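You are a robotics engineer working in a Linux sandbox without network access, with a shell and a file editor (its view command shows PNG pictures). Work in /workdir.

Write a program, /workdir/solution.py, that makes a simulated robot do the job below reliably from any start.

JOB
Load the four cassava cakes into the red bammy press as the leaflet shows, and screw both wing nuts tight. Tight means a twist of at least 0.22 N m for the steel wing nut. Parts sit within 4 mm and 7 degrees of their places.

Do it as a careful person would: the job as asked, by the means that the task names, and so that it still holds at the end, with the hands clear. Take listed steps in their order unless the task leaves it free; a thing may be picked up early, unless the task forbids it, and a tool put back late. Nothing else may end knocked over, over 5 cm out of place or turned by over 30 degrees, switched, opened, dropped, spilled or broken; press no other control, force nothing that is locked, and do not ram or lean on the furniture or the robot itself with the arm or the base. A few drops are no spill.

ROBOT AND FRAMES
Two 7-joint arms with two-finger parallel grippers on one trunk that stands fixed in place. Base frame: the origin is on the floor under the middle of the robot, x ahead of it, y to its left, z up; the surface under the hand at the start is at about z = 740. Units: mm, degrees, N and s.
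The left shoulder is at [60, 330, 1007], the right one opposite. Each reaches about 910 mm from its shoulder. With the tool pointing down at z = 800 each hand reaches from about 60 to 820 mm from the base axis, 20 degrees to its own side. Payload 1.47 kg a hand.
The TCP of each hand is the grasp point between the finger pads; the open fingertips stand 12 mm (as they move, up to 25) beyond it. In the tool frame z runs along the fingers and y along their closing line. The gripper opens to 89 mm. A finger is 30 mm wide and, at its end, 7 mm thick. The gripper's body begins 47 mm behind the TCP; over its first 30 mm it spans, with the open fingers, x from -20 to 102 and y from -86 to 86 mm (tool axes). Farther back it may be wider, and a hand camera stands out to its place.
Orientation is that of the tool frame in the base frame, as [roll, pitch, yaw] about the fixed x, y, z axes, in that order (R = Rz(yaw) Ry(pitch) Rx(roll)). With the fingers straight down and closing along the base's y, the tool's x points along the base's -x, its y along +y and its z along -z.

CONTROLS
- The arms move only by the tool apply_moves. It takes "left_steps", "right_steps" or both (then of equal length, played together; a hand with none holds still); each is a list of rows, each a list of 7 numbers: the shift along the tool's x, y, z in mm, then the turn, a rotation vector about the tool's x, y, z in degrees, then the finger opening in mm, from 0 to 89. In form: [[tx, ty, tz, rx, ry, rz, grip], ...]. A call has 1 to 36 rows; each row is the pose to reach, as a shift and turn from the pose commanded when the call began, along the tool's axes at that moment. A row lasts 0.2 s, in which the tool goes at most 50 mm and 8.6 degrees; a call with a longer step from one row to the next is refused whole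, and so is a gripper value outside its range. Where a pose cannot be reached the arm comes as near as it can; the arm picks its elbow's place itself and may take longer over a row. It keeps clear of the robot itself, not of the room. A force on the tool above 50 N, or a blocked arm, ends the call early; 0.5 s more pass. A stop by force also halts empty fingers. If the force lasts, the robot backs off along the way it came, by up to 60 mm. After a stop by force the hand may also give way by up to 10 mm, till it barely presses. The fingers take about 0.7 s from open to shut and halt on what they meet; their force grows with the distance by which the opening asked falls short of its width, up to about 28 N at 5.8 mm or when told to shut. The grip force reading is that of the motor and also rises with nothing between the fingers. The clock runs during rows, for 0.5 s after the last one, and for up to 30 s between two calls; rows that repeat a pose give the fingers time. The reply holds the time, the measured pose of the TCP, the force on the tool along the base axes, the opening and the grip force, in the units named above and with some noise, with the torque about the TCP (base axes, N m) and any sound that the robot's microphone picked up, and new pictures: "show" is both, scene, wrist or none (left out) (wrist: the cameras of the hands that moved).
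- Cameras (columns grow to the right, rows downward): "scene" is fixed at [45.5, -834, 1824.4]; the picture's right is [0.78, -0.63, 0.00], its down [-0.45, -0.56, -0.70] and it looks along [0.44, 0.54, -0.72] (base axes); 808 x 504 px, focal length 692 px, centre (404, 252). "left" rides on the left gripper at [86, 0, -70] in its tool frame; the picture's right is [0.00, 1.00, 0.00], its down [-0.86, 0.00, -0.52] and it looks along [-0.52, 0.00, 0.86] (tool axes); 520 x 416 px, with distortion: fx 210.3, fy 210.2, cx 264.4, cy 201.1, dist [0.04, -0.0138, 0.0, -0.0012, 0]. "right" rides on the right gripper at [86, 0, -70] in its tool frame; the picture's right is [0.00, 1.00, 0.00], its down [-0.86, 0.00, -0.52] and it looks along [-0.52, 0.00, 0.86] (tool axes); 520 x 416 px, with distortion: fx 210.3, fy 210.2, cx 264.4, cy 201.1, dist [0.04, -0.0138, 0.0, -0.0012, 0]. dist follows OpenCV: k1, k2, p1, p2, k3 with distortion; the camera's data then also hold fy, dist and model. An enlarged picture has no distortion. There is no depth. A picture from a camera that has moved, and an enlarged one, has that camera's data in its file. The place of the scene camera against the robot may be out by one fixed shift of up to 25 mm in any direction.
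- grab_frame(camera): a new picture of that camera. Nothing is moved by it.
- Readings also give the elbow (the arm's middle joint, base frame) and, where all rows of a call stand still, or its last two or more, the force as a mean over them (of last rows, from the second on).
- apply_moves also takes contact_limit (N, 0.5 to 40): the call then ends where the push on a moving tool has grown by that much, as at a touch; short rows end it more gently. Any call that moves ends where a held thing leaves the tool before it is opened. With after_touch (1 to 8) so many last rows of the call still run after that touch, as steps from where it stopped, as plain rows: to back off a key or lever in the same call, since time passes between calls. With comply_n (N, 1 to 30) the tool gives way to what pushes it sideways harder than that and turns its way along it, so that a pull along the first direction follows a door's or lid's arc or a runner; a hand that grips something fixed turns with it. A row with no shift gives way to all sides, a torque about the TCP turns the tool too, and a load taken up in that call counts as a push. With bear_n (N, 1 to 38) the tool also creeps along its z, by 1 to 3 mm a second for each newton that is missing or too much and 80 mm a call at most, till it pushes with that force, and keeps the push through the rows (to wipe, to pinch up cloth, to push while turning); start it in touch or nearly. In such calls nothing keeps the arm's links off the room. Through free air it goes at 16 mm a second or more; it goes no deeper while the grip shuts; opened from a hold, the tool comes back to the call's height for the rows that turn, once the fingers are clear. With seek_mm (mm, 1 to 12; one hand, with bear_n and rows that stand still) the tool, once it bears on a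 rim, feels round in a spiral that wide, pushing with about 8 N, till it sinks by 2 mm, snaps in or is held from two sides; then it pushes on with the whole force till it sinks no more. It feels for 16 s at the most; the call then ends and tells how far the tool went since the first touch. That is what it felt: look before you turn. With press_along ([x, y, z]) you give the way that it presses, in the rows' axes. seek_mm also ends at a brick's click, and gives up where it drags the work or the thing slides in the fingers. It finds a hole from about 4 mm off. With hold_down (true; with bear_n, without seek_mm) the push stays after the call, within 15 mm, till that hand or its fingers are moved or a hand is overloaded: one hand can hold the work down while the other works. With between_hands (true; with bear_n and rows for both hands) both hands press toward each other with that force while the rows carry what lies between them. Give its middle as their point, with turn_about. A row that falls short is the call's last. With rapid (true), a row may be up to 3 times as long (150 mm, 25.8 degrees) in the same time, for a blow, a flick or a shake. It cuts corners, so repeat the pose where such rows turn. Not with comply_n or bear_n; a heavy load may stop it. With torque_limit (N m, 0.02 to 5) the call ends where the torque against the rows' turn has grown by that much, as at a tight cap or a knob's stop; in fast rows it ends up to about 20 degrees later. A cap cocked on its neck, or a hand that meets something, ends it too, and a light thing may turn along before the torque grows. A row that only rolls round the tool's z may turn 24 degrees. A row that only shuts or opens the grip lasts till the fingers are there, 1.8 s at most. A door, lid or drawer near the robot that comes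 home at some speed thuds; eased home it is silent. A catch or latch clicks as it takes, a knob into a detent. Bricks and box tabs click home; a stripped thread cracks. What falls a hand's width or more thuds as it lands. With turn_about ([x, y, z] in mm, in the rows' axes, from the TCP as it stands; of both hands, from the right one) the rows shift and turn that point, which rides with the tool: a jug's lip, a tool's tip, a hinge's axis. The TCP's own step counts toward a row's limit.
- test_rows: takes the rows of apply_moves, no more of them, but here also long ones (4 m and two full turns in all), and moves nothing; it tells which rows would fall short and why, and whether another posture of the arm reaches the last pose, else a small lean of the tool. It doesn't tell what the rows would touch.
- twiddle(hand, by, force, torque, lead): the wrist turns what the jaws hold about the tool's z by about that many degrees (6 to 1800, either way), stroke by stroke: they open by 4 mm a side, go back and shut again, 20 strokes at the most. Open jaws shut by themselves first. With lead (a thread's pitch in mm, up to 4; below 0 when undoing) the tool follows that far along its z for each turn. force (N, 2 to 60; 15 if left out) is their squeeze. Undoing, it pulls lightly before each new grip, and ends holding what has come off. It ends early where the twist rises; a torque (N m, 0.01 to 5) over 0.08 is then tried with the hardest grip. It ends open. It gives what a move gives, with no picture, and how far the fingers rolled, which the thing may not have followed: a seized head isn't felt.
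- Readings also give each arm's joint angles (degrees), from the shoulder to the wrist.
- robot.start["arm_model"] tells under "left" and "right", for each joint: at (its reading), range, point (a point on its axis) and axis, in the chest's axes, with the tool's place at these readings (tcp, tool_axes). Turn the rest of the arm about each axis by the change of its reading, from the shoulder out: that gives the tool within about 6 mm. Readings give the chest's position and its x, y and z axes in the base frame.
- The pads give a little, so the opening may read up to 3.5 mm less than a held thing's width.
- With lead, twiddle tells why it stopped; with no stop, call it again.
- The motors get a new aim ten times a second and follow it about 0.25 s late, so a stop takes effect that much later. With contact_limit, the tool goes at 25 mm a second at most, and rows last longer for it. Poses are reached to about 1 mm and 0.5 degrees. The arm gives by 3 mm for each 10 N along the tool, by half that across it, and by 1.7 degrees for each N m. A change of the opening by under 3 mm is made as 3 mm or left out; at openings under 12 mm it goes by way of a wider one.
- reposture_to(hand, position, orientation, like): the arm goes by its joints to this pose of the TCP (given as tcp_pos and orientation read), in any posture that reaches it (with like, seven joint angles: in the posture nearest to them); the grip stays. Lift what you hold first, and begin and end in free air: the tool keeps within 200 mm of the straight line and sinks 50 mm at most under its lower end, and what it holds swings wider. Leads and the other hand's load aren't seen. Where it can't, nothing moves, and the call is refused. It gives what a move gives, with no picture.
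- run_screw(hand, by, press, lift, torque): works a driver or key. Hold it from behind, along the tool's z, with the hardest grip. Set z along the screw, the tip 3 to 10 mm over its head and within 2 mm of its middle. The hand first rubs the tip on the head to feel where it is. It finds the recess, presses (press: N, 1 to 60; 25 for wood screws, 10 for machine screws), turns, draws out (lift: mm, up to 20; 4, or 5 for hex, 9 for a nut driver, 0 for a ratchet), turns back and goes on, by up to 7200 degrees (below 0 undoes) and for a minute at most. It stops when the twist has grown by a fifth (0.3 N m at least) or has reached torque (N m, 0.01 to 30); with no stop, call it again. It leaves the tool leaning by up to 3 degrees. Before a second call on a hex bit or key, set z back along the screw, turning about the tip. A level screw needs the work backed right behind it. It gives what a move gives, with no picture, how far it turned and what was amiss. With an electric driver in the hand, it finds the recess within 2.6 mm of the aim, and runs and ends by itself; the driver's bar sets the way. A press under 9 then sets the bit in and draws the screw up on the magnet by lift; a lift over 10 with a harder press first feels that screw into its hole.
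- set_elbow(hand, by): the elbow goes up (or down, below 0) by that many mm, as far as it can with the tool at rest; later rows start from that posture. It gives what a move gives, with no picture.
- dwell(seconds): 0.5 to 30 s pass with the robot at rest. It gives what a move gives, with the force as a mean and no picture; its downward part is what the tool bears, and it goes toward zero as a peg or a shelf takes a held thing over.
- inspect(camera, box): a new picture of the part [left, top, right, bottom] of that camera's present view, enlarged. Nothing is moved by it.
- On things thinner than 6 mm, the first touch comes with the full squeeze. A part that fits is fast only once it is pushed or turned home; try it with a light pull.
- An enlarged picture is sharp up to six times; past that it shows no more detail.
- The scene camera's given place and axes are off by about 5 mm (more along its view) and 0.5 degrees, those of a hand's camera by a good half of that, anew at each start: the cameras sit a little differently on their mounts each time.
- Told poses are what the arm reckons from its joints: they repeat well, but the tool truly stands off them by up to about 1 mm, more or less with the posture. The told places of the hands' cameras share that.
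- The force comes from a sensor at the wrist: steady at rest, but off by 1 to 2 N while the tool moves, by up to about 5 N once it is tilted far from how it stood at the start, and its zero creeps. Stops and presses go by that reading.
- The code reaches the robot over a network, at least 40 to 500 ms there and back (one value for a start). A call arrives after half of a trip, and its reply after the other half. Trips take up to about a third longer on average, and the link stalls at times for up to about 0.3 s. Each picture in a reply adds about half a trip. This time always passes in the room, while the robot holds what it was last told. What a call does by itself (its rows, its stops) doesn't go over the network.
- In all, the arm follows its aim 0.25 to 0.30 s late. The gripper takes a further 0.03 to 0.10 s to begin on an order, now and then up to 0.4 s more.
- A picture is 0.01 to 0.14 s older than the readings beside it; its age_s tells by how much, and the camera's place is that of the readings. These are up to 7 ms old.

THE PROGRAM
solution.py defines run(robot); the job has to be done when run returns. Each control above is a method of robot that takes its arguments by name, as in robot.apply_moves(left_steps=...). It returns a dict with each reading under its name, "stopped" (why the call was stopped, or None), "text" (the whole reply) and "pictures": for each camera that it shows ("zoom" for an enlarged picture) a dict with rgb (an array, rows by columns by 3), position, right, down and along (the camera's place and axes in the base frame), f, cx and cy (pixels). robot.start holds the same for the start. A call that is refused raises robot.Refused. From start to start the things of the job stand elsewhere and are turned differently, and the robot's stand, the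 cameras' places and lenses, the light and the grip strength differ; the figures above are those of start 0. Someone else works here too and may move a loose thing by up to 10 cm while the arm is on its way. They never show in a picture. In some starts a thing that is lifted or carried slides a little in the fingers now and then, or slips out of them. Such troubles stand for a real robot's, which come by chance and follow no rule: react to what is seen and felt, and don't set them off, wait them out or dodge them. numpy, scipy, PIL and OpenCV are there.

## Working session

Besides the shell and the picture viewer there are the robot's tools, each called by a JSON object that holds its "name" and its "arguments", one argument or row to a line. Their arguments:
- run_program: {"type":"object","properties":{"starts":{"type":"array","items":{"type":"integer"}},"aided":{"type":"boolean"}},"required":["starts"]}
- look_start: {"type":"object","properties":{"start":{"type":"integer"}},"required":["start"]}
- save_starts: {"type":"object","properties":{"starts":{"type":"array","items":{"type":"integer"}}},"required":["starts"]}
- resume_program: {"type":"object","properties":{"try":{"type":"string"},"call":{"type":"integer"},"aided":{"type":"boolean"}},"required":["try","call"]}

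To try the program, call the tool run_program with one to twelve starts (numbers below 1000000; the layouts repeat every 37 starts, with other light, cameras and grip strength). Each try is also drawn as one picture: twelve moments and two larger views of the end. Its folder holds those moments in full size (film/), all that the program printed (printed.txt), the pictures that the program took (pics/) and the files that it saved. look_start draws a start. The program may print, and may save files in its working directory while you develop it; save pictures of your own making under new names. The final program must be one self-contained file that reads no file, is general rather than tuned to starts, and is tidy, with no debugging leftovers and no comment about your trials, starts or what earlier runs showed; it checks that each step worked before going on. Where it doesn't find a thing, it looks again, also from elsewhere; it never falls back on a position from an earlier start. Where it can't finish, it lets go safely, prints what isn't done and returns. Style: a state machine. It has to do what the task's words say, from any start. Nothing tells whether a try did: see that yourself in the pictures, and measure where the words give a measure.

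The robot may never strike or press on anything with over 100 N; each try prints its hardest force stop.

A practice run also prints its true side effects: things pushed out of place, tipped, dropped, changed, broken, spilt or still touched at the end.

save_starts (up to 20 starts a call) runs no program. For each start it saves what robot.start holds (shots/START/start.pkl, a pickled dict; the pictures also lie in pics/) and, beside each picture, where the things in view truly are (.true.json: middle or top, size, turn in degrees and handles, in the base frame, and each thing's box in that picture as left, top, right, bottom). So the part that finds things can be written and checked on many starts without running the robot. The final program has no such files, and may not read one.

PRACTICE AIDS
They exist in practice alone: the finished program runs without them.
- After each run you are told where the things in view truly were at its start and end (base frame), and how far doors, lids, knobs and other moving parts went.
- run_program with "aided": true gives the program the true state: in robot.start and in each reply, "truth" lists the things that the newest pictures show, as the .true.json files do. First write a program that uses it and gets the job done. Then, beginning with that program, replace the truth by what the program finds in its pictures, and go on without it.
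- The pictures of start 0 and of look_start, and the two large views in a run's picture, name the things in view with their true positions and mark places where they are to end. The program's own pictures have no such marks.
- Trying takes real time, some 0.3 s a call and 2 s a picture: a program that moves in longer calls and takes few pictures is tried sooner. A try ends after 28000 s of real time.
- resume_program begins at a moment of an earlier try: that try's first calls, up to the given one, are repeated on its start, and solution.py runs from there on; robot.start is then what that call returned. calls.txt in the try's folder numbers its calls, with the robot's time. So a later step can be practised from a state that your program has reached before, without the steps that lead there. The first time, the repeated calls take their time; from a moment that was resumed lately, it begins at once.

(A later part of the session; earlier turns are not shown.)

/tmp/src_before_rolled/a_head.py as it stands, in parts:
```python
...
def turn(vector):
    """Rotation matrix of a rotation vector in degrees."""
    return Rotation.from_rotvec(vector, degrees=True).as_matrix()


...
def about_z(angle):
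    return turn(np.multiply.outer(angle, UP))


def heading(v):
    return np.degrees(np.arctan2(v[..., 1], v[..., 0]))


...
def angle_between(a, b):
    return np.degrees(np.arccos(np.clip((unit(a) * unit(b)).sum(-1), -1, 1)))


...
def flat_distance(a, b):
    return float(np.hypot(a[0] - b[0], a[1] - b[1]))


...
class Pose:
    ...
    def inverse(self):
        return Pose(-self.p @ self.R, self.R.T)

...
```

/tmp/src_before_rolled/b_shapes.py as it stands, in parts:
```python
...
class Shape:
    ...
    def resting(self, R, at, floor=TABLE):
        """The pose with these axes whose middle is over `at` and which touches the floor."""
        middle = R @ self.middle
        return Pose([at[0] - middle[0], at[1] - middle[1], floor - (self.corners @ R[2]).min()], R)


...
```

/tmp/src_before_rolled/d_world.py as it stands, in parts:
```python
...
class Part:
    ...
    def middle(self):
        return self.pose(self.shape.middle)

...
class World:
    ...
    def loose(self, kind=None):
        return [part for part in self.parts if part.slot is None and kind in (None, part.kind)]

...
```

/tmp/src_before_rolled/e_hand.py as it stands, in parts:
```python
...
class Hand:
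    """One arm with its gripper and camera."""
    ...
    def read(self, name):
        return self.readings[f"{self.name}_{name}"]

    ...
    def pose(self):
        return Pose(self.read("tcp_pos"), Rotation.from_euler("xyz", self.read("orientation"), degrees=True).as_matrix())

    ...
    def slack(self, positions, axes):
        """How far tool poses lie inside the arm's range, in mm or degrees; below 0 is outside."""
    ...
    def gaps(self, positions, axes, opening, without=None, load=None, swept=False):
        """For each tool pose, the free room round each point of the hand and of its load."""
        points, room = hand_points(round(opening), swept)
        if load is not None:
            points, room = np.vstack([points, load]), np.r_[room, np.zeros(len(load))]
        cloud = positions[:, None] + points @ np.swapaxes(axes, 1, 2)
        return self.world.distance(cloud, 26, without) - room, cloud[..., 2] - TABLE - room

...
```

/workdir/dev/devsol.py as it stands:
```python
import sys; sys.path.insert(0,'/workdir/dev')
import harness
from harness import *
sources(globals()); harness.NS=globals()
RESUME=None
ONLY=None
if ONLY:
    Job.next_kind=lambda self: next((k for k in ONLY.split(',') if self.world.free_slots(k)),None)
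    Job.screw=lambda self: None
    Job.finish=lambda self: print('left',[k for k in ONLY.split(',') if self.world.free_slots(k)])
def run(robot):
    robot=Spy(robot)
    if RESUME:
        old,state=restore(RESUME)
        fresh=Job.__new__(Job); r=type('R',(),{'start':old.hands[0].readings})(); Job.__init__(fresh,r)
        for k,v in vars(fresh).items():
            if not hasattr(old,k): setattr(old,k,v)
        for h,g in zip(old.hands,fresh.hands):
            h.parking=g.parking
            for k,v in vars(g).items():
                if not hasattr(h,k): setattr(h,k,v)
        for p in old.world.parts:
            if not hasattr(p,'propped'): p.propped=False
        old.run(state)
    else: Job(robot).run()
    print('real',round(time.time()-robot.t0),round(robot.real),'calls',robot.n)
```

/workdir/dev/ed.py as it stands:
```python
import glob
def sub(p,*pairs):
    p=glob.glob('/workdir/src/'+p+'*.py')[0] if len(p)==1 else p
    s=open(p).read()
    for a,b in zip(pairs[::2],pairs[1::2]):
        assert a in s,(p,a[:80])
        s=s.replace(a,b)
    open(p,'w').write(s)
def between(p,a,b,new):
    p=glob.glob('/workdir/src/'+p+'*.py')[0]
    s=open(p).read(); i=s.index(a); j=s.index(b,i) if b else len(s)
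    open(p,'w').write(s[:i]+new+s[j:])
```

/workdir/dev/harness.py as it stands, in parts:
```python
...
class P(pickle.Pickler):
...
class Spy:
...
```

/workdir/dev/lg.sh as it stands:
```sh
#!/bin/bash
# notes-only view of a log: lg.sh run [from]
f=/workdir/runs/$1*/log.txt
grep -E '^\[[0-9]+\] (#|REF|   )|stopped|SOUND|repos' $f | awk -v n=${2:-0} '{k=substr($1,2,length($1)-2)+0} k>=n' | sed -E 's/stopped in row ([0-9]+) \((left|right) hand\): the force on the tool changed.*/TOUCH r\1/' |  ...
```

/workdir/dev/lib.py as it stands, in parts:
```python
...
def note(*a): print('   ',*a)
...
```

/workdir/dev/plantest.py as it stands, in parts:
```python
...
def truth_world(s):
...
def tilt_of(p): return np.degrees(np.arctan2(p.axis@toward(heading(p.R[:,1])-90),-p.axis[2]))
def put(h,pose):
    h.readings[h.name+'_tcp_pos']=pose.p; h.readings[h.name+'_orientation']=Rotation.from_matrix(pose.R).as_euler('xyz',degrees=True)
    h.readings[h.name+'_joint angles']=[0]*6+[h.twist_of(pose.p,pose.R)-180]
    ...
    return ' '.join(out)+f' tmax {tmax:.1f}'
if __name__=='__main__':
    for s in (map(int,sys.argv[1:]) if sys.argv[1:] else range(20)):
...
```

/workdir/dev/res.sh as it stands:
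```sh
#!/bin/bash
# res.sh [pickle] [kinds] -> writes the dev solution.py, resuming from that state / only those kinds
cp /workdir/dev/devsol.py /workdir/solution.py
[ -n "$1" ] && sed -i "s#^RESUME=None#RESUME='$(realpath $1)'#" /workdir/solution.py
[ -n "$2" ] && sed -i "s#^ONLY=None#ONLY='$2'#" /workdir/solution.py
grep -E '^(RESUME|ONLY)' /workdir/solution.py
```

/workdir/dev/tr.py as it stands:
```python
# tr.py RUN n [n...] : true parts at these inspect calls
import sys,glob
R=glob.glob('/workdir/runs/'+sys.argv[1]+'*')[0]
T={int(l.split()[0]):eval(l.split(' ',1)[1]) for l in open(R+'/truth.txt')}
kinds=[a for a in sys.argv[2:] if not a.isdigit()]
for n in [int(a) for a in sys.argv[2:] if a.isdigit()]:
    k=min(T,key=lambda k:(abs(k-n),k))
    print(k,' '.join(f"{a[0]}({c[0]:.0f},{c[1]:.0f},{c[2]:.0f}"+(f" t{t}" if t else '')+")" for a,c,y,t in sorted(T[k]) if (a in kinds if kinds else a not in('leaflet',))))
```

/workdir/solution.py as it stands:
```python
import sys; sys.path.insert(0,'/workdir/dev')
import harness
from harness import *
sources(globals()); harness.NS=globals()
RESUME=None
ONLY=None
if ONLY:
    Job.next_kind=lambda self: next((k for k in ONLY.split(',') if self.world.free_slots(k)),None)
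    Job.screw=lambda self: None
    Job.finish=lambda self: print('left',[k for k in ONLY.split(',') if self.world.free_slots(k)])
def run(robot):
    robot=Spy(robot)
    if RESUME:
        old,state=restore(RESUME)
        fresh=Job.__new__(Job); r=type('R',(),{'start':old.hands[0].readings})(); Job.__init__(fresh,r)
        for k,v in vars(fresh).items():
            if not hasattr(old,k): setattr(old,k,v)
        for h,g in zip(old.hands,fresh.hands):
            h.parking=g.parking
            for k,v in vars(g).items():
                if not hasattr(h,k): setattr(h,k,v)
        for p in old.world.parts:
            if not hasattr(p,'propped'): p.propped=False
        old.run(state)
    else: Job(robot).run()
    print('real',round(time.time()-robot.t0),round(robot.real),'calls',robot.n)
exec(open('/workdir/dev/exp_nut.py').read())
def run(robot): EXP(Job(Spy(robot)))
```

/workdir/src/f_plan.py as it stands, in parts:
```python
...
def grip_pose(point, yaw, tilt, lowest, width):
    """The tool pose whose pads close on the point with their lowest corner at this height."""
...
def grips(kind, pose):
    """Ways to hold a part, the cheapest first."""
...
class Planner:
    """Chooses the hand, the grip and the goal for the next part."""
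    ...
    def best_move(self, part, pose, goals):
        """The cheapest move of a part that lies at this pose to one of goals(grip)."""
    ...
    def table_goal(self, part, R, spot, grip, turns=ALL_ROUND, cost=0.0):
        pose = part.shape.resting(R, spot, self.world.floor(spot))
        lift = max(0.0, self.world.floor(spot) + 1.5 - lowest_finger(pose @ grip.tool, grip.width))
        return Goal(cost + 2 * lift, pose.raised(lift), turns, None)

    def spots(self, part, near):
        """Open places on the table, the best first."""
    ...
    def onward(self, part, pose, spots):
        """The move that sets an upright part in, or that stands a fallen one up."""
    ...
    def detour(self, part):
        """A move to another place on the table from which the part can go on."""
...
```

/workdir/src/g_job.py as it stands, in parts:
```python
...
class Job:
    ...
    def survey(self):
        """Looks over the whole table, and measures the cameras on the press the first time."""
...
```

```bash
cd /workdir && cat > dev/exp_nut.py <<'E'
VAR=[None]
def _sg(self, part, grip, spots):
    axes = LEANING_AXES @ grip.tool.R.T
    rests = angle_between(axes[..., 2], UP)
    side=VAR[0][0] if abs(grip.width-36.9)<.5 else 0
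    costs = 0.8 * rests + 999*(np.abs(LEANINGS[:, 1])!=side)
    return [self.table_goal(part, axes[index], spot, grip, cost=cost + costs[index]) for index in costs.argsort()[:1] if rests[index] < (44 if side<16 and grip.width<38 else 37) for cost, spot in spots]
_nh=nut_holds
def nut_holds(pose):
    hs=_nh(pose)
    if VAR[0] is None: return hs
    return [hs[0]._replace(shifts=(VAR[0][1],-VAR[0][1]))]
Planner.standing_goals=_sg
def EXP(job):
    job.survey(); w=job.world; nut=SHAPES['nut']; pl=job.planner
    part=max(w.loose('nut'),key=lambda p:p.middle[1]); other=[p for p in w.loose('nut') if p is not part][0]
    seed=int(abs(part.middle[0]*100)); rng=np.random.default_rng(seed)
    V=[(16,5,5),(8,5,5),(0,5,10),(16,9,5),(8,9,10),(8,5,20),(0,5,20)]; k=seed%7; t0=time.time(); at=part.middle
    def play():
        st='fetch'
        while st not in('choose','survey'):
            try: st=getattr(job,st)()
            except Trouble as e: note('TROUBLE',e); job.misses+=1; st='recover'
    while time.time()-t0<900:
        ns=[p for p in w.loose('nut') if flat_distance(p.middle,other.middle)>15]
        if not ns: VAR[0]=None; job.survey(); continue
        part=ns[0]; pl.known={}; pl.spoilt=[]; job.misses=0; spots=pl.spots(part,part.middle)[:2]
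        rolled=abs(part.pose.R[2,0])>.19
        if part.upright or (not rolled and part.pose.lean<105):
            VAR[0]=None; moves=[]
            for a in rng.permutation(12)*30.:
                R=about_z(a)@turn([90,0,0]); m=pl.best_move(part,part.pose,lambda g:[pl.table_goal(part,R,spots[0][1],g,np.zeros(1))] if g.width>39 and angle_between(R@g.tool.axis,-UP)<59 else [])
                if m and m.hand.slack(*(lambda p:(p.p,p.R))(grip_pose(spots[0][1],heading(R[:,2])+180,5,740,39)))>10: moves.append(m); break
            job.move=moves[0] if moves else pl.detour(part); play(); continue
        VAR[0]=V[k%7]; TILTS_=globals()['TILTS']
        if rolled: globals()['TILTS']=(VAR[0][2],)
        job.move=pl.onward(part,part.pose,spots); globals()['TILTS']=TILTS_
        if not job.move: VAR[0]=None; pl.known={}; job.move=pl.detour(part); note('no stand-up'); k+=1; play(); continue
        m=job.move; P=m.place@m.pick.inverse()@part.pose; before=(round(part.pose.lean),round(np.degrees(np.arcsin(part.pose.R[2,0]))))
        k+=rolled; play()
        ns=[p for p in w.loose('nut') if flat_distance(p.middle,other.middle)>15]
        note('TRIAL',VAR[0],before,'tilt',round(180-m.pick.lean),'rest',round(P.lean),'drop',round(P(nut.corners)[:,2].min()-740,1),'->',ns and round(ns[0].pose.lean),'misses',job.misses)
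E
dev/res.sh >/dev/null; cat >> solution.py <<'E'
exec(open('/workdir/dev/exp_nut.py').read())
def run(robot): EXP(Job(Spy(robot)))
E
```

```text
(no output)
```

{"name": "run_program", "arguments": {
  "starts": [44,49,86,81],
  "aided": true
}}

```text
start 44: the program crashed; ended at 129 s after 58 calls; force stops 0; side effects: none; picture: runs/024_start44/film.png
truly, at the start (base frame, mm): press ring middle [644.0, 114.0, 758.0], turned -171.0 degrees; cassava cake middle [472.0, -537.0, 755.0], turned -77.0 degrees; wooden plunger middle [669.0, -101.0, 760.0], turned -88.0 degrees; press ring middle [733.0, 9.0, 758.0], turned 136.0 degrees; cassava cake middle [490.0, -615.0, 755.0], turned -77.0 degrees; wooden plunger middle [727.0, -157.0, 760.0], turned -93.0 degrees; press ring middle [577.0, 54.0, 758.0], turned 103.0 degrees; cassava cake middle [550.0, -520.0, 755.0], turned -77.0 degrees; wooden plunger middle [685.0, -231.0, 760.0], turned -64.0 degrees; press ring middle [506.0, -15.0, 758.0], turned 161.0 degrees; cassava cake middle [568.0, -598.0, 755.0], turned -77.0 degrees; wooden plunger middle [709.0, -366.0, 760.0], turned -88.0 degrees; press bar middle [385.0, -256.0, 749.0], turned 95.0 degrees; steel wing nut middle [510.0, 136.0, 749.0], turned 161.0 degrees; steel wing nut middle [704.0, -451.0, 751.0], turned -69.0 degrees
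truly, at the end (base frame, mm): press ring middle [644.0, 114.0, 758.0], turned -171.0 degrees; cassava cake middle [472.0, -537.0, 755.0], turned -77.0 degrees; wooden plunger middle [669.0, -101.0, 760.0], turned -88.0 degrees; press ring middle [733.0, 9.0, 758.0], turned 136.0 degrees; cassava cake middle [490.0, -615.0, 755.0], turned -77.0 degrees; wooden plunger middle [727.0, -157.0, 760.0], turned -93.0 degrees; press ring middle [577.0, 54.0, 758.0], turned 103.0 degrees; cassava cake middle [550.0, -520.0, 755.0], turned -77.0 degrees; wooden plunger middle [685.0, -231.0, 760.0], turned -64.0 degrees; press ring middle [506.0, -15.0, 758.0], turned 161.0 degrees; cassava cake middle [568.0, -598.0, 755.0], turned -77.0 degrees; wooden plunger middle [709.0, -366.0, 760.0], turned -88.0 degrees; press bar middle [385.0, -256.0, 749.0], turned 95.0 degrees; steel wing nut middle [440.0, 120.0, 751.0], turned 54.0 degrees; steel wing nut middle [704.0, -451.0, 751.0], turned -69.0 degrees; blue enamel tray middle [520.0, -567.0, 746.0], turned -77.0 degrees
Traceback (most recent call last):
  File "solution.py", line 28, in run
    def run(robot): EXP(Job(Spy(robot)))
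                    ~~~^^^^^^^^^^^^^^^^^
  File "<string>", line 38, in EXP
  File "/workdir/src/f_plan.py", line 242, in detour
    after = move and self.onward(part, move.place @ move.pick.inverse() @ part.pose, [(0, spot)])
                     ~~~~~~~~~~~^^^^^^^^^^^^^^^^^^^^^^^^^^^^^^^^^^^^^^^^^^^^^^^^^^^^^^^^^^^^^^^^^
  File "/workdir/src/f_plan.py", line 195, in onward
    return self.best_move(part, pose, goals)
           ~~~~~~~~~~~~~~^^^^^^^^^^^^^^^^^^^
  File "/workdir/src/f_plan.py", line 135, in best_move
    targets = goals(grip)
  File "/workdir/src/f_plan.py", line 193, in goals
    return self.standing_goals(part, grip, spots)
           ~~~~~~~~~~~~~~~~~~~^^^^^^^^^^^^^^^^^^^
  File "<string>", line 5, in _sg
TypeError: 'NoneType' object is not subscriptable

start 49: the program ran to its end; ended at 1053 s after 625 calls; force stops 0; side effects: none; picture: runs/024_start49/film.png
truly, at the start (base frame, mm): press ring middle [463.0, 174.0, 758.0], turned 41.0 degrees; cassava cake middle [529.0, -509.0, 755.0], turned -109.0 degrees; wooden plunger middle [664.0, -49.0, 760.0], turned -81.0 degrees; press ring middle [441.0, 62.0, 758.0], turned -56.0 degrees; cassava cake middle [504.0, -585.0, 755.0], turned -109.0 degrees; wooden plunger middle [675.0, -151.0, 760.0], turned -62.0 degrees; press ring middle [666.0, 145.0, 758.0], turned -111.0 degrees; cassava cake middle [605.0, -534.0, 755.0], turned -109.0 degrees; wooden plunger middle [721.0, -240.0, 760.0], turned -70.0 degrees; press ring middle [626.0, 40.0, 758.0], turned -43.0 degrees; cassava cake middle [579.0, -610.0, 755.0], turned -109.0 degrees; wooden plunger middle [669.0, -313.0, 760.0], turned -78.0 degrees; press bar middle [465.0, -233.0, 749.0], turned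 -100.0 degrees; steel wing nut middle [717.0, -4.0, 749.0], turned 65.0 degrees; steel wing nut middle [718.0, -396.0, 751.0], turned -82.0 degrees
truly, at the end (base frame, mm): press ring middle [463.0, 174.0, 758.0], turned 41.0 degrees; cassava cake middle [529.0, -509.0, 755.0], turned -109.0 degrees; wooden plunger middle [664.0, -49.0, 760.0], turned -81.0 degrees; press ring middle [441.0, 62.0, 758.0], turned -56.0 degrees; cassava cake middle [504.0, -585.0, 755.0], turned -109.0 degrees; wooden plunger middle [675.0, -151.0, 760.0], turned -62.0 degrees; press ring middle [666.0, 145.0, 758.0], turned -111.0 degrees; cassava cake middle [605.0, -534.0, 755.0], turned -109.0 degrees; wooden plunger middle [721.0, -240.0, 760.0], turned -70.0 degrees; press ring middle [626.0, 40.0, 758.0], turned -43.0 degrees; cassava cake middle [579.0, -610.0, 755.0], turned -109.0 degrees; wooden plunger middle [669.0, -313.0, 760.0], turned -78.0 degrees; press bar middle [465.0, -233.0, 749.0], turned -100.0 degrees; steel wing nut middle [353.0, -61.0, 751.0], turned 105.0 degrees; steel wing nut middle [718.0, -396.0, 751.0], turned -82.0 degrees; blue enamel tray middle [554.0, -559.0, 746.0], turned -109.0 degrees

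start 86: the program ran to its end; ended at 1064 s after 626 calls; force stops 0; side effects: none; picture: runs/024_start86/film.png
truly, at the start (base frame, mm): press ring middle [463.0, 174.0, 758.0], turned 41.0 degrees; cassava cake middle [529.0, -509.0, 755.0], turned -109.0 degrees; wooden plunger middle [664.0, -49.0, 760.0], turned -81.0 degrees; press ring middle [441.0, 62.0, 758.0], turned -56.0 degrees; cassava cake middle [504.0, -585.0, 755.0], turned -109.0 degrees; wooden plunger middle [675.0, -151.0, 760.0], turned -62.0 degrees; press ring middle [666.0, 145.0, 758.0], turned -111.0 degrees; cassava cake middle [605.0, -534.0, 755.0], turned -109.0 degrees; wooden plunger middle [721.0, -240.0, 760.0], turned -70.0 degrees; press ring middle [626.0, 40.0, 758.0], turned -43.0 degrees; cassava cake middle [579.0, -610.0, 755.0], turned -109.0 degrees; wooden plunger middle [669.0, -313.0, 760.0], turned -78.0 degrees; press bar middle [465.0, -233.0, 749.0], turned -100.0 degrees; steel wing nut middle [717.0, -4.0, 749.0], turned 65.0 degrees; steel wing nut middle [718.0, -396.0, 751.0], turned -82.0 degrees
truly, at the end (base frame, mm): press ring middle [463.0, 174.0, 758.0], turned 41.0 degrees; cassava cake middle [529.0, -509.0, 755.0], turned -109.0 degrees; wooden plunger middle [664.0, -49.0, 760.0], turned -81.0 degrees; press ring middle [441.0, 62.0, 758.0], turned -56.0 degrees; cassava cake middle [504.0, -585.0, 755.0], turned -109.0 degrees; wooden plunger middle [675.0, -151.0, 760.0], turned -62.0 degrees; press ring middle [666.0, 145.0, 758.0], turned -111.0 degrees; cassava cake middle [605.0, -534.0, 755.0], turned -109.0 degrees; wooden plunger middle [721.0, -240.0, 760.0], turned -70.0 degrees; press ring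 middle [626.0, 40.0, 758.0], turned -43.0 degrees; cassava cake middle [579.0, -610.0, 755.0], turned -109.0 degrees; wooden plunger middle [669.0, -313.0, 760.0], turned -78.0 degrees; press bar middle [465.0, -233.0, 749.0], turned -100.0 degrees; steel wing nut middle [354.0, -64.0, 751.0], turned -91.0 degrees; steel wing nut middle [718.0, -396.0, 751.0], turned -82.0 degrees; blue enamel tray middle [554.0, -559.0, 746.0], turned -109.0 degrees

start 81: the program crashed; ended at 198 s after 76 calls; force stops 0; side effects: none; picture: runs/024_start81/film.png
truly, at the start (base frame, mm): press ring middle [644.0, 114.0, 758.0], turned -171.0 degrees; cassava cake middle [472.0, -537.0, 755.0], turned -77.0 degrees; wooden plunger middle [669.0, -101.0, 760.0], turned -88.0 degrees; press ring middle [733.0, 9.0, 758.0], turned 136.0 degrees; cassava cake middle [490.0, -615.0, 755.0], turned -77.0 degrees; wooden plunger middle [727.0, -157.0, 760.0], turned -93.0 degrees; press ring middle [577.0, 54.0, 758.0], turned 103.0 degrees; cassava cake middle [550.0, -520.0, 755.0], turned -77.0 degrees; wooden plunger middle [685.0, -231.0, 760.0], turned -64.0 degrees; press ring middle [506.0, -15.0, 758.0], turned 161.0 degrees; cassava cake middle [568.0, -598.0, 755.0], turned -77.0 degrees; wooden plunger middle [709.0, -366.0, 760.0], turned -88.0 degrees; press bar middle [385.0, -256.0, 749.0], turned 95.0 degrees; steel wing nut middle [510.0, 136.0, 749.0], turned 161.0 degrees; steel wing nut middle [704.0, -451.0, 751.0], turned -69.0 degrees
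truly, at the end (base frame, mm): press ring middle [644.0, 114.0, 758.0], turned -171.0 degrees; cassava cake middle [472.0, -537.0, 755.0], turned -77.0 degrees; wooden plunger middle [669.0, -101.0, 760.0], turned -88.0 degrees; press ring middle [733.0, 9.0, 758.0], turned 136.0 degrees; cassava cake middle [490.0, -615.0, 755.0], turned -77.0 degrees; wooden plunger middle [727.0, -157.0, 760.0], turned -93.0 degrees; press ring middle [577.0, 54.0, 758.0], turned 103.0 degrees; cassava cake middle [550.0, -520.0, 755.0], turned -77.0 degrees; wooden plunger middle [685.0, -231.0, 760.0], turned -64.0 degrees; press ring middle [506.0, -15.0, 758.0], turned 161.0 degrees; cassava cake middle [568.0, -598.0, 755.0], turned -77.0 degrees; wooden plunger middle [709.0, -366.0, 760.0], turned -88.0 degrees; press bar middle [385.0, -256.0, 749.0], turned 95.0 degrees; steel wing nut middle [478.0, 144.0, 748.0], turned 180.0 degrees; steel wing nut middle [704.0, -451.0, 751.0], turned -69.0 degrees
Traceback (most recent call last):
  File "solution.py", line 28, in run
    def run(robot): EXP(Job(Spy(robot)))
                    ~~~^^^^^^^^^^^^^^^^^
  File "<string>", line 38, in EXP
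  File "/workdir/src/f_plan.py", line 242, in detour
    after = move and self.onward(part, move.place @ move.pick.inverse() @ part.pose, [(0, spot)])
                     ~~~~~~~~~~~^^^^^^^^^^^^^^^^^^^^^^^^^^^^^^^^^^^^^^^^^^^^^^^^^^^^^^^^^^^^^^^^^
  File "/workdir/src/f_plan.py", line 195, in onward
    return self.best_move(part, pose, goals)
           ~~~~~~~~~~~~~~^^^^^^^^^^^^^^^^^^^
  File "/workdir/src/f_plan.py", line 135, in best_move
    targets = goals(grip)
  File "/workdir/src/f_plan.py", line 193, in goals
    return self.standing_goals(part, grip, spots)
           ~~~~~~~~~~~~~~~~~~~^^^^^^^^^^^^^^^^^^^
  File "<string>", line 5, in _sg
TypeError: 'NoneType' object is not subscriptable
```

```bash
cd /workdir; for d in runs/024_*; do echo "== $d"; grep -E '# (TRIAL|TROUBLE|no stand|new goal)' $d/log.txt | cut -c1-150; done
```

```text
== runs/024_start44
[56] # TROUBLE stopped in row 11 (left hand): the held thing left the tool; the commanded pose is now the measured one
[58] # TRIAL (0, 5, 20) (90, -19) tilt 20 rest 36 drop 11.6 -> 88 misses 1
== runs/024_start49
[59] # TRIAL (0, 5, 20) (91, -19) tilt 20 rest 37 drop 11.6 -> 89 misses 0
[71] # TRIAL (16, 5, 5) (89, 17) tilt 5 rest 29 drop 5.4 -> 0 misses 0
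[77] # TROUBLE the fingers missed the nut
[88] # TROUBLE stopped in row 32 (right hand): the held thing left the tool; the commanded pose is now the measured one
[106] # TRIAL (8, 5, 5) (91, -19) tilt 5 rest 37 drop 2.1 -> 0 misses 0
== runs/024_start81
[60] # TRIAL (16, 5, 5) (90, 18) tilt 5 rest 30 drop 5.2 -> 0 misses 0
== runs/024_start86
[59] # TRIAL (0, 5, 20) (92, -20) tilt 20 rest 38 drop 11.7 -> 0 misses 0
```

```bash
cd /workdir && dev/lg.sh 024_start86 36 150 | head -30; echo; dev/lg.sh 024_start49 70 170 | head -32; echo; dev/lg.sh 024_start44 45 170; grep -E '^\[(5[0-6])\]' runs/024_start44/log.txt | cut -c1-220
```

```text
[41] # held 0.87 130 [-2.68 -1.1   0.39] lean 92.3
[43] # set down: left 0.3
[48] # pick shift [ 0.01 -0.73  0.  ] [-3.  1. -1.] gap 12.0
[54] # held 0.88 138 [-1.2  -1.09  1.38] lean 37.4
[56] # set down: left 0.1
[59] # TRIAL (0, 5, 20) (92, -20) tilt 20 rest 38 drop 11.7 -> 0 misses 0
[61] # pick shift [0.05 0.36 0.  ] [-0. -0.  1.] gap 12.0
[68] # held 0.82 131 [-1.05 -0.69  1.45] lean 0.7
[70] # set down: left 0.3
[75] # pick shift [0.05 0.07 0.  ] [-0. -0.  0.] gap 12.0
[81] # held 0.84 131 [-0.33 -0.73  1.19] lean 0.8
[83] # set down: left -0.6
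[88] # pick shift [0.31 0.05 0.  ] [-0. -0.  0.] gap 12.0
[93] # held 0.79 131 [-0.85 -0.58  1.25] lean 1.5
[95] # set down: left 0.4
[100] # pick shift [-0.2  -0.12  0.  ] [-0. -0. -0.] gap 12.0
[105] # held 0.88 128 [-0.76 -1.47  0.46] lean 1.3
[107] # set down: left 0.1
[112] # pick shift [-0.09  0.18  0.  ] [ 0. -0.  1.] gap 12.0
[119] # held 0.86 131 [-1.11 -0.64  1.05] lean 1.0
[121] # set down: left 0.2
[126] # pick shift [ 0.02 -0.02  0.  ] [-0. -0. -0.] gap 12.0
[131] # held 0.87 130 [-0.77 -1.15  0.97] lean 1.1
[133] # set down: left -0.2
[138] # pick shift [-0.12  0.09  0.  ] [-0. -0.  0.] gap 12.0
[144] # held 0.85 131 [-0.74 -0.58  0.99] lean 0.3
[146] # set down: left -0.0
[151] # pick shift [-0.28 -0.05  0.  ] [-0. -0. -0.] gap 12.0
[157] # held 0.86 128 [-0.74 -1.55  0.79] lean 1.6
[159] # set down: left 0.3

[71] # TRIAL (16, 5, 5) (89, 17) tilt 5 rest 29 drop 5.4 -> 0 misses 0
[74] # pick shift [0.52 0.24 0.  ] [-0.  0. -0.] gap 12.0
[77] # TROUBLE the fingers missed the nut
[81] # missing []
[84] # pick shift [ 0.27 -0.25  0.  ] [0. 0. 0.] gap 12.0
[88] r apply 34  t208 [392.0, -75.8, 832.8] [180.0, -0.2, 24.9] F [0.4, 0.1, -0.4] op 30.5 30.7 0.0 q [12, 3, 25, 138, -2, 39, 14] stopped in row 32 (right hand): the hel
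[88] # TROUBLE stopped in row 32 (right hand): the held thing left the tool; the commanded pose is now the measured one
[92] # missing []
[95] # pick shift [-0.9 -1.4  0. ] [0. 0. 1.] gap 1.7
[101] # held 0.85 142 [-0.96 -0.69  0.75] lean 36.0
[103] # set down: left 0.4
[106] # TRIAL (8, 5, 5) (91, -19) tilt 5 rest 37 drop 2.1 -> 0 misses 0
[109] # pick shift [0 0 0] False
[111] # pick shift [ 0.38 -0.14  0.  ] [ 0. -0.  0.] gap 12.0
[118] # held 0.88 136 [0.02 0.06 0.54] lean 0.6
[120] # set down: left 0.4
[125] # pick shift [-0.13 -0.05  0.  ] [-0. -0. -0.] gap 12.0
[132] # held 0.82 131 [-0.79  0.58  1.  ] lean 0.6
[134] # set down: left -0.1
[139] # pick shift [0.35 0.19 0.  ] [ 0. -0. -0.] gap 12.0
[144] # held 0.86 133 [-0.01  0.32  0.59] lean 0.9
[146] # set down: left 0.6
[151] # pick shift [ 0.18 -0.02  0.  ] [-0. -0. -0.] gap 12.0
[156] # held 0.84 136 [-0.83  0.39  0.67] lean 0.3
[158] # set down: left -0.1
[163] # pick shift [0.05 0.07 0.  ] [ 0. -0. -0.] gap 12.0
[168] # held 0.85 136 [-0.79  0.26  0.21] lean 0.4
[170] # set down: left -0.1
[175] # pick shift [-0.3  -0.14  0.  ] [-0. -0.  0.] gap 12.0
[180] # held 0.8 136 [-1.22  0.13  0.28] lean 0.8
[182] l apply 8 {'contact_limit': 3} t369 [351.6, -63.4, 768.8] [179.8, 0.3, -171.5] F [0.2, -0.4, 0.0] op 30.5 39.7 21.8 q [11, 30, 43, 122, -34, 40, -94] TOUCH r8
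[182] # set down: left 0.2

[46] # set down: left -0.1
[52] # pick shift [ 0.2  -0.13  0.  ] [ 0.  1. -1.] gap 12.0
[56] l apply 22  t126 [472.3, 141.0, 828.4] [-179.8, -4.0, 38.5] F [0.0, 0.0, 0.0] op 27.9 28.0 0.1 q [30, 8, -4, 132, -5, 38, 68] stopped in row 11 (left hand): the held
[56] # TROUBLE stopped in row 11 (left hand): the held thing left the tool; the commanded pose is now the measured one
[58] # TRIAL (0, 5, 20) (90, -19) tilt 20 rest 36 drop 11.6 -> 88 misses 1
[50] l apply 24  t110 [475.7, 148.6, 834.8] [-179.8, 13.1, -35.2] F [0.3, -0.4, 0.2] op 50.9 50.8 0.0 q [19, 17, 6, 117, -5, 59, -7] 
[51] l apply 12  t113 [473.0, 148.3, 838.2] [-180.0, 20.1, 33.8] F [0.4, -0.5, -0.1] op 50.9 50.8 0.1 q [19, 16, -2, 119, 19, 60, 39] 
[52] l inspect [98, 31, 418, 287]
[52] # pick shift [ 0.2  -0.13  0.  ] [ 0.  1. -1.] gap 12.0
[53] l apply 3  t118 [472.8, 148.2, 810.7] [179.9, 20.1, 33.2] F [0.3, -0.5, 0.0] op 50.9 50.8 0.1 q [19, 19, -2, 120, 19, 56, 38] 
[54] l apply 11 {'contact_limit': 6} t121 [472.9, 148.5, 768.4] [179.9, 20.1, 33.2] F [0.4, -0.5, 0.0] op 50.9 50.8 0.0 q [19, 24, -1, 120, 21, 51, 35] 
[55] l apply 3  t123 [473.0, 148.9, 768.4] [-180.0, 19.8, 33.3] F [0.5, -0.5, 0.0] op 27.9 36.8 27.5 q [19, 24, -1, 120, 21, 51, 36] 
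[56] l apply 22  t126 [472.3, 141.0, 828.4] [-179.8, -4.0, 38.5] F [0.0, 0.0, 0.0] op 27.9 28.0 0.1 q [30, 8, -4, 132, -5, 38, 68] stopped in row 11 (left hand): the held thing left the tool; the commanded pose is now th
[56] # TROUBLE stopped in row 11 (left hand): the held thing left the tool; the commanded pose is now the measured one
```

```bash
cd /workdir && grep -E '^\[(7[0-9]|8[0-8]|10[3-9])\]' runs/024_start49/log.txt | grep -v '==' | cut -c1-200; python dev/tr.py 024_start49 71 74 79 81 84 90 92 106 109 111 nut
```

```text
[70] l apply 9  t159 [362.8, -146.5, 834.9] [-151.5, -54.6, -164.1] F [0.5, 0.1, -0.9] op 44.9 45.1 0.0 q [-3, 46, 50, 109, 36, 47, -139] 
[71] l inspect [141, 161, 431, 393]
[71] # TRIAL (16, 5, 5) (89, 17) tilt 5 rest 29 drop 5.4 -> 0 misses 0
[72] l apply 29  t166 [558.8, 581.3, 1054.8] [180.0, -0.2, -63.4] F [0.0, -0.3, -0.3] op 44.9 45.1 0.2 q [-33, 16, 8, 82, -2, 82, -89] 
[73] r apply 20  t171 [360.1, -138.3, 842.2] [179.7, 37.7, 69.1] F [0.3, 0.1, 0.0] op 53.5 52.8 0.0 q [24, 17, 21, 120, -21, 81, -14] 
[74] r inspect [91, 5, 431, 277]
[74] # pick shift [0.52 0.24 0.  ] [-0.  0. -0.] gap 12.0
[75] r apply 3  t172 [360.3, -138.1, 815.1] [179.9, 38.3, 68.7] F [-0.2, 0.2, 0.0] op 53.5 52.8 0.0 q [24, 21, 20, 120, -22, 78, -12] 
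[76] r apply 11 {'contact_limit': 6} t175 [361.0, -137.2, 773.4] [179.9, 38.3, 68.7] F [0.1, 0.0, -0.5] op 53.5 52.8 0.1 q [24, 26, 19, 120, -24, 73, -9] 
[77] r apply 3  t177 [361.1, -137.2, 773.5] [-179.5, 38.0, 69.0] F [0.1, 0.0, -0.5] op 30.5 30.7 0.0 q [24, 26, 19, 120, -24, 73, -10] 
[77] # TROUBLE the fingers missed the nut
[78] r apply 1  t178 [361.1, -137.2, 773.5] [-179.5, 38.1, 69.0] F [0.0, -0.1, -0.6] op 42.7 42.9 0.1 q [24, 26, 19, 120, -24, 73, -10] 
[79] r apply 8  t180 [360.1, -137.2, 843.0] [-179.5, 38.0, 69.0] F [-0.1, 0.3, -0.3] op 42.7 42.9 0.0 q [23, 17, 20, 119, -20, 81, -14] 
[80] r apply 8  t183 [354.3, -154.1, 897.2] [179.6, 0.0, 71.9] F [0.5, -0.2, -0.5] op 89.0 88.8 0.2 q [18, -20, 12, 149, 5, 51, -45] 
[81] r inspect [116, 47, 406, 279]
[81] # missing []
[82] r apply 24  t190 [404.6, -93.6, 853.0] [179.7, 31.5, -70.8] F [0.0, -0.2, -0.3] op 53.5 52.8 0.1 q [7, 2, 14, 139, 44, 48, 60] 
[83] r apply 6  t192 [413.4, -77.7, 843.1] [-179.8, 37.8, -101.6] F [0.0, 0.1, 0.1] op 53.5 52.8 0.0 q [11, -2, 18, 148, 77, 29, 62] 
[84] r inspect [91, 3, 431, 275]
[84] # pick shift [ 0.27 -0.25  0.  ] [0. 0. 0.] gap 12.0
[85] r apply 3  t196 [414.4, -78.6, 814.9] [-180.0, 38.3, -101.3] F [-0.1, -0.2, -0.3] op 53.5 52.8 0.1 q [11, 4, 18, 146, 84, 27, 53] 
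[86] r apply 11 {'contact_limit': 6} t199 [414.3, -78.2, 772.9] [179.7, 37.9, -101.5] F [0.1, 0.0, -0.2] op 53.5 52.8 0.0 q [11, 13, 18, 144, 93, 25, 42] 
[87] r apply 3  t201 [414.3, -78.1, 773.0] [179.7, 37.9, -101.5] F [0.1, 0.2, -0.3] op 30.5 40.0 22.7 q [11, 13, 18, 144, 93, 25, 42] 
[88] r apply 34  t208 [392.0, -75.8, 832.8] [180.0, -0.2, 24.9] F [0.4, 0.1, -0.4] op 30.5 30.7 0.0 q [12, 3, 25, 138, -2, 39, 14] stopped in row 32 (right hand): the held thing left the tool; the com
[88] # TROUBLE stopped in row 32 (right hand): the held thing left the tool; the commanded pose is now the measured one
[103] l apply 8 {'contact_limit': 3} t241 [357.8, -77.9, 771.5] [165.1, -57.0, 72.8] F [0.0, -0.8, -0.1] op 27.9 36.8 21.9 q [72, 51, 1, 85, -42, 89, 157] 
[103] # set down: left 0.4
[104] l apply 1  t242 [357.8, -77.9, 771.5] [165.1, -57.0, 72.8] F [0.0, -0.7, 0.1] op 44.9 45.1 0.0 q [72, 51, 1, 85, -42, 89, 157] 
[105] l apply 9  t245 [357.4, -77.4, 831.6] [165.1, -57.0, 72.7] F [-0.1, -0.8, 0.0] op 44.9 45.1 0.0 q [73, 44, 1, 87, -42, 93, 153] 
[106] l inspect [109, 165, 389, 389]
[106] # TRIAL (8, 5, 5) (91, -19) tilt 5 rest 37 drop 2.1 -> 0 misses 0
[107] l apply 32  t253 [360.1, -72.4, 835.3] [-179.9, 0.2, -79.7] F [0.2, -1.0, 0.7] op 53.5 53.1 0.1 q [23, 19, 32, 119, -14, 45, -16] 
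[108] l apply 12  t256 [362.6, -67.5, 838.0] [179.8, 0.1, -148.3] F [0.1, -0.5, -0.2] op 53.5 53.1 0.0 q [9, 22, 46, 119, -22, 47, -80] 
[109] l inspect [122, 83, 402, 307]
[109] # pick shift [0 0 0] False
71 n(357,-148,751) n(718,-396,751)
74 n(357,-148,751) n(718,-396,751)
81 n(416,-69,751) n(718,-396,751)
81 n(416,-69,751) n(718,-396,751)
84 n(416,-69,751) n(718,-396,751)
92 n(431,-61,748 t90) n(718,-396,751)
92 n(431,-61,748 t90) n(718,-396,751)
106 n(358,-67,751) n(718,-396,751)
109 n(358,-67,751) n(718,-396,751)
111 n(358,-67,751) n(718,-396,751)
```

```bash
cd /workdir && cat > /tmp/t2.py <<'E'
exec(open('/workdir/dev/plantest.py').read().split("if __name__")[0])
w,st=truth_world(12); rd=dict(st); hands=[Hand(None,n,rd,w) for n in('right','left')]; pl=Planner(w,hands)
for h in hands: put(h,h.parking)
nut=SHAPES['nut']; part=w.loose('nut')[0]; spots=pl.spots(part,part.middle); print([s.round() for c,s in spots[:6]])
part.pose=nut.resting(about_z(105.),spots[0][1])
for a in np.arange(0,360,30.):
    R=about_z(a)@turn([90,0,0]); m=pl.best_move(part,part.pose,lambda g:[pl.table_goal(part,R,spots[0][1],g,np.zeros(1))] if g.width>39 and angle_between(R@g.tool.axis,-UP)<59 else [])
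    print(a,m and (round(m.cost),m.hand.name,round(tilt_of(m.pick)),round(tilt_of(m.place))))
for g in grips('nut',part.pose):
    if g.width>39 and angle_between(g.tool.axis,-UP)>35:
        T=part.pose@g.tool
        print(round(tilt_of(T)),round(heading(T.R[:,1])),[(round(float(h.slack(T.p,T.R))),round(float(h.slack(T.p+105*UP,T.R)))) for h in hands],[round(x.min(),1) for x in hands[0].gaps(T.p[None],T.R[None],53,part)])
E
python /tmp/t2.py
```

```text
[array([352., -62., 752.]), array([592., 268., 752.]), array([ 352., -152.,  752.]), array([562., 118., 752.]), array([532.,  28., 752.]), array([ 382., -512.,  752.])]
0.0 None
30.0 None
60.0 None
90.0 None
120.0 None
150.0 None
180.0 None
210.0 None
240.0 None
270.0 None
300.0 None
330.0 None
38 105 [(-69, -69), (-69, -69)] [np.float64(12.0), np.float64(5.4)]
-38 105 [(10, 18), (63, 67)] [np.float64(12.0), np.float64(5.4)]
38 -75 [(58, 59), (63, 67)] [np.float64(9.2), np.float64(5.4)]
-38 -75 [(-69, -69), (-69, -69)] [np.float64(12.0), np.float64(5.4)]
45 105 [(-85, -85), (-85, -85)] [np.float64(12.0), np.float64(-3.7)]
-45 105 [(8, 16), (58, 62)] [np.float64(12.0), np.float64(5.3)]
45 -75 [(51, 52), (58, 62)] [np.float64(8.0), np.float64(-3.7)]
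-45 -75 [(-85, -85), (-85, -85)] [np.float64(12.0), np.float64(5.3)]
```

```bash
cd /workdir && python - <<'E'
import sys; sys.path.insert(0,'dev')
from ed import *
sub('dev/exp_nut.py','side=VAR[0][0] if abs(grip.width-36.9)<.5 else 0','side=(VAR[0] or (16,))[0] if abs(grip.width-36.9)<.5 else 0',
'for a in rng.permutation(12)*30.:','for a,fl in product(rng.permutation(12)*30.,(0.,180.)):',
'R=about_z(a)@turn([90,0,0]);','R=about_z(a)@turn([90,0,0])@about_z(fl);',
'V=[(16,5,5),(8,5,5),(0,5,10),(16,9,5),(8,9,10),(8,5,20),(0,5,20)]; k=seed%7','V=[(16,5,5),(8,5,5),(8,5,10),(16,5,10),(8,9,10)]; k=seed%5',
'V[k%7]','V[k%5]')
E
```

```text
(no output)
```

{"name": "run_program", "arguments": {
  "starts": [44,49,86,81],
  "aided": true
}}

```text
start 44: the program ran to its end; ended at 1035 s after 437 calls; force stops 0; side effects: none; picture: runs/025_start44/film.png
truly, at the start (base frame, mm): press ring middle [644.0, 114.0, 758.0], turned -171.0 degrees; cassava cake middle [472.0, -537.0, 755.0], turned -77.0 degrees; wooden plunger middle [669.0, -101.0, 760.0], turned -88.0 degrees; press ring middle [733.0, 9.0, 758.0], turned 136.0 degrees; cassava cake middle [490.0, -615.0, 755.0], turned -77.0 degrees; wooden plunger middle [727.0, -157.0, 760.0], turned -93.0 degrees; press ring middle [577.0, 54.0, 758.0], turned 103.0 degrees; cassava cake middle [550.0, -520.0, 755.0], turned -77.0 degrees; wooden plunger middle [685.0, -231.0, 760.0], turned -64.0 degrees; press ring middle [506.0, -15.0, 758.0], turned 161.0 degrees; cassava cake middle [568.0, -598.0, 755.0], turned -77.0 degrees; wooden plunger middle [709.0, -366.0, 760.0], turned -88.0 degrees; press bar middle [385.0, -256.0, 749.0], turned 95.0 degrees; steel wing nut middle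 [510.0, 136.0, 749.0], turned 161.0 degrees; steel wing nut middle [704.0, -451.0, 751.0], turned -69.0 degrees
truly, at the end (base frame, mm): press ring middle [644.0, 114.0, 758.0], turned -171.0 degrees; wooden plunger middle [669.0, -101.0, 760.0], turned -88.0 degrees; press ring middle [733.0, 9.0, 758.0], turned 136.0 degrees; cassava cake middle [490.0, -615.0, 755.0], turned -77.0 degrees; wooden plunger middle [727.0, -157.0, 760.0], turned -93.0 degrees; press ring middle [577.0, 54.0, 758.0], turned 103.0 degrees; cassava cake middle [550.0, -520.0, 755.0], turned -77.0 degrees; wooden plunger middle [685.0, -231.0, 760.0], turned -64.0 degrees; press ring middle [506.0, -15.0, 758.0], turned 161.0 degrees; cassava cake middle [568.0, -598.0, 755.0], turned -77.0 degrees; wooden plunger middle [709.0, -366.0, 760.0], turned -88.0 degrees; press bar middle [385.0, -256.0, 749.0], turned 95.0 degrees; steel wing nut middle [420.0, 80.0, 748.0], turned 28.0 degrees; steel wing nut middle [704.0, -451.0, 751.0], turned -69.0 degrees

start 49: the program crashed; ended at 816 s after 402 calls; force stops 0; side effects: none; picture: runs/025_start49/film.png
truly, at the start (base frame, mm): press ring middle [463.0, 174.0, 758.0], turned 41.0 degrees; cassava cake middle [529.0, -509.0, 755.0], turned -109.0 degrees; wooden plunger middle [664.0, -49.0, 760.0], turned -81.0 degrees; press ring middle [441.0, 62.0, 758.0], turned -56.0 degrees; cassava cake middle [504.0, -585.0, 755.0], turned -109.0 degrees; wooden plunger middle [675.0, -151.0, 760.0], turned -62.0 degrees; press ring middle [666.0, 145.0, 758.0], turned -111.0 degrees; cassava cake middle [605.0, -534.0, 755.0], turned -109.0 degrees; wooden plunger middle [721.0, -240.0, 760.0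], turned -70.0 degrees; press ring middle [626.0, 40.0, 758.0], turned -43.0 degrees; cassava cake middle [579.0, -610.0, 755.0], turned -109.0 degrees; wooden plunger middle [669.0, -313.0, 760.0], turned -78.0 degrees; press bar middle [465.0, -233.0, 749.0], turned -100.0 degrees; steel wing nut middle [717.0, -4.0, 749.0], turned 65.0 degrees; steel wing nut middle [718.0, -396.0, 751.0], turned -82.0 degrees
truly, at the end (base frame, mm): press ring middle [463.0, 174.0, 758.0], turned 41.0 degrees; cassava cake middle [529.0, -509.0, 755.0], turned -109.0 degrees; wooden plunger middle [664.0, -49.0, 760.0], turned -81.0 degrees; press ring middle [441.0, 62.0, 758.0], turned -56.0 degrees; cassava cake middle [504.0, -585.0, 755.0], turned -109.0 degrees; wooden plunger middle [675.0, -151.0, 760.0], turned -62.0 degrees; press ring middle [666.0, 145.0, 758.0], turned -111.0 degrees; cassava cake middle [605.0, -534.0, 755.0], turned -109.0 degrees; wooden plunger middle [721.0, -240.0, 760.0], turned -70.0 degrees; press ring middle [626.0, 40.0, 758.0], turned -43.0 degrees; cassava cake middle [579.0, -610.0, 755.0], turned -109.0 degrees; wooden plunger middle [669.0, -313.0, 760.0], turned -78.0 degrees; press bar middle [465.0, -233.0, 749.0], turned -100.0 degrees; steel wing nut middle [352.0, -249.0, 751.0], turned -138.0 degrees; steel wing nut middle [718.0, -396.0, 751.0], turned -82.0 degrees; blue enamel tray middle [554.0, -559.0, 746.0], turned -109.0 degrees
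Traceback (most recent call last):
  File "solution.py", line 28, in run
    def run(robot): EXP(Job(Spy(robot)))
                    ~~~^^^^^^^^^^^^^^^^^
  File "<string>", line 38, in EXP
  File "<string>", line 22, in play
  File "/workdir/src/g_job.py", line 145, in fetch
    move, hand, part = self.move, self.move.hand, self.move.part
                                  ^^^^^^^^^^^^^^
AttributeError: 'NoneType' object has no attribute 'hand'

start 86: the program crashed; ended at 346 s after 136 calls; force stops 0; side effects: none; picture: runs/025_start86/film.png
truly, at the start (base frame, mm): press ring middle [463.0, 174.0, 758.0], turned 41.0 degrees; cassava cake middle [529.0, -509.0, 755.0], turned -109.0 degrees; wooden plunger middle [664.0, -49.0, 760.0], turned -81.0 degrees; press ring middle [441.0, 62.0, 758.0], turned -56.0 degrees; cassava cake middle [504.0, -585.0, 755.0], turned -109.0 degrees; wooden plunger middle [675.0, -151.0, 760.0], turned -62.0 degrees; press ring middle [666.0, 145.0, 758.0], turned -111.0 degrees; cassava cake middle [605.0, -534.0, 755.0], turned -109.0 degrees; wooden plunger middle [721.0, -240.0, 760.0], turned -70.0 degrees; press ring middle [626.0, 40.0, 758.0], turned -43.0 degrees; cassava cake middle [579.0, -610.0, 755.0], turned -109.0 degrees; wooden plunger middle [669.0, -313.0, 760.0], turned -78.0 degrees; press bar middle [465.0, -233.0, 749.0], turned -100.0 degrees; steel wing nut middle [717.0, -4.0, 749.0], turned 65.0 degrees; steel wing nut middle [718.0, -396.0, 751.0], turned -82.0 degrees
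truly, at the end (base frame, mm): press ring middle [463.0, 174.0, 758.0], turned 41.0 degrees; cassava cake middle [529.0, -509.0, 755.0], turned -109.0 degrees; wooden plunger middle [664.0, -49.0, 760.0], turned -81.0 degrees; press ring middle [441.0, 62.0, 758.0], turned -56.0 degrees; cassava cake middle [504.0, -585.0, 755.0], turned -109.0 degrees; wooden plunger middle [675.0, -151.0, 760.0], turned -62.0 degrees; press ring middle [666.0, 145.0, 758.0], turned -111.0 degrees; cassava cake middle [605.0, -534.0, 755.0], turned -109.0 degrees; wooden plunger middle [721.0, -240.0, 760.0], turned -70.0 degrees; press ring middle [626.0, 40.0, 758.0], turned -43.0 degrees; cassava cake middle [579.0, -610.0, 755.0], turned -109.0 degrees; wooden plunger middle [669.0, -313.0, 760.0], turned -78.0 degrees; press bar middle [465.0, -233.0, 749.0], turned -100.0 degrees; steel wing nut middle [354.0, -65.0, 751.0], turned -59.0 degrees; steel wing nut middle [718.0, -396.0, 751.0], turned -82.0 degrees
Traceback (most recent call last):
  File "solution.py", line 28, in run
    def run(robot): EXP(Job(Spy(robot)))
                    ~~~^^^^^^^^^^^^^^^^^
  File "<string>", line 34, in EXP
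  File "<string>", line 22, in play
  File "/workdir/src/g_job.py", line 145, in fetch
    move, hand, part = self.move, self.move.hand, self.move.part
                                  ^^^^^^^^^^^^^^
AttributeError: 'NoneType' object has no attribute 'hand'

start 81: the program crashed; ended at 589 s after 243 calls; force stops 0; side effects: none; picture: runs/025_start81/film.png
truly, at the start (base frame, mm): press ring middle [644.0, 114.0, 758.0], turned -171.0 degrees; cassava cake middle [472.0, -537.0, 755.0], turned -77.0 degrees; wooden plunger middle [669.0, -101.0, 760.0], turned -88.0 degrees; press ring middle [733.0, 9.0, 758.0], turned 136.0 degrees; cassava cake middle [490.0, -615.0, 755.0], turned -77.0 degrees; wooden plunger middle [727.0, -157.0, 760.0], turned -93.0 degrees; press ring middle [577.0, 54.0, 758.0], turned 103.0 degrees; cassava cake middle [550.0, -520.0, 755.0], turned -77.0 degrees; wooden plunger middle [685.0, -231.0, 760.0], turned -64.0 degrees; press ring middle [506.0, -15.0, 758.0], turned 161.0 degrees; cassava cake middle [568.0, -598.0, 755.0], turned -77.0 degrees; wooden plunger middle [709.0, -366.0, 760.0], turned -88.0 degrees; press bar middle [385.0, -256.0, 749.0], turned 95.0 degrees; steel wing nut middle [510.0, 136.0, 749.0], turned 161.0 degrees; steel wing nut middle [704.0, -451.0, 751.0], turned -69.0 degrees
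truly, at the end (base frame, mm): press ring middle [644.0, 114.0, 758.0], turned -171.0 degrees; cassava cake middle [472.0, -537.0, 755.0], turned -77.0 degrees; wooden plunger middle [669.0, -101.0, 760.0], turned -88.0 degrees; press ring middle [733.0, 9.0, 758.0], turned 136.0 degrees; cassava cake middle [490.0, -615.0, 755.0], turned -77.0 degrees; wooden plunger middle [727.0, -157.0, 760.0], turned -93.0 degrees; press ring middle [577.0, 54.0, 758.0], turned 103.0 degrees; cassava cake middle [550.0, -520.0, 755.0], turned -77.0 degrees; wooden plunger middle [685.0, -231.0, 760.0], turned -64.0 degrees; press ring middle [506.0, -15.0, 758.0], turned 161.0 degrees; cassava cake middle [568.0, -598.0, 755.0], turned -77.0 degrees; wooden plunger middle [709.0, -366.0, 760.0], turned -88.0 degrees; press bar middle [385.0, -256.0, 749.0], turned 95.0 degrees; steel wing nut middle [503.0, 168.0, 748.0], turned -179.0 degrees; steel wing nut middle [704.0, -451.0, 751.0], turned -69.0 degrees; blue enamel tray middle [520.0, -567.0, 746.0], turned -77.0 degrees
Traceback (most recent call last):
  File "solution.py", line 28, in run
    def run(robot): EXP(Job(Spy(robot)))
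                    ~~~^^^^^^^^^^^^^^^^^
  File "<string>", line 38, in EXP
  File "<string>", line 22, in play
  File "/workdir/src/g_job.py", line 145, in fetch
    move, hand, part = self.move, self.move.hand, self.move.part
                                  ^^^^^^^^^^^^^^
AttributeError: 'NoneType' object has no attribute 'hand'
```

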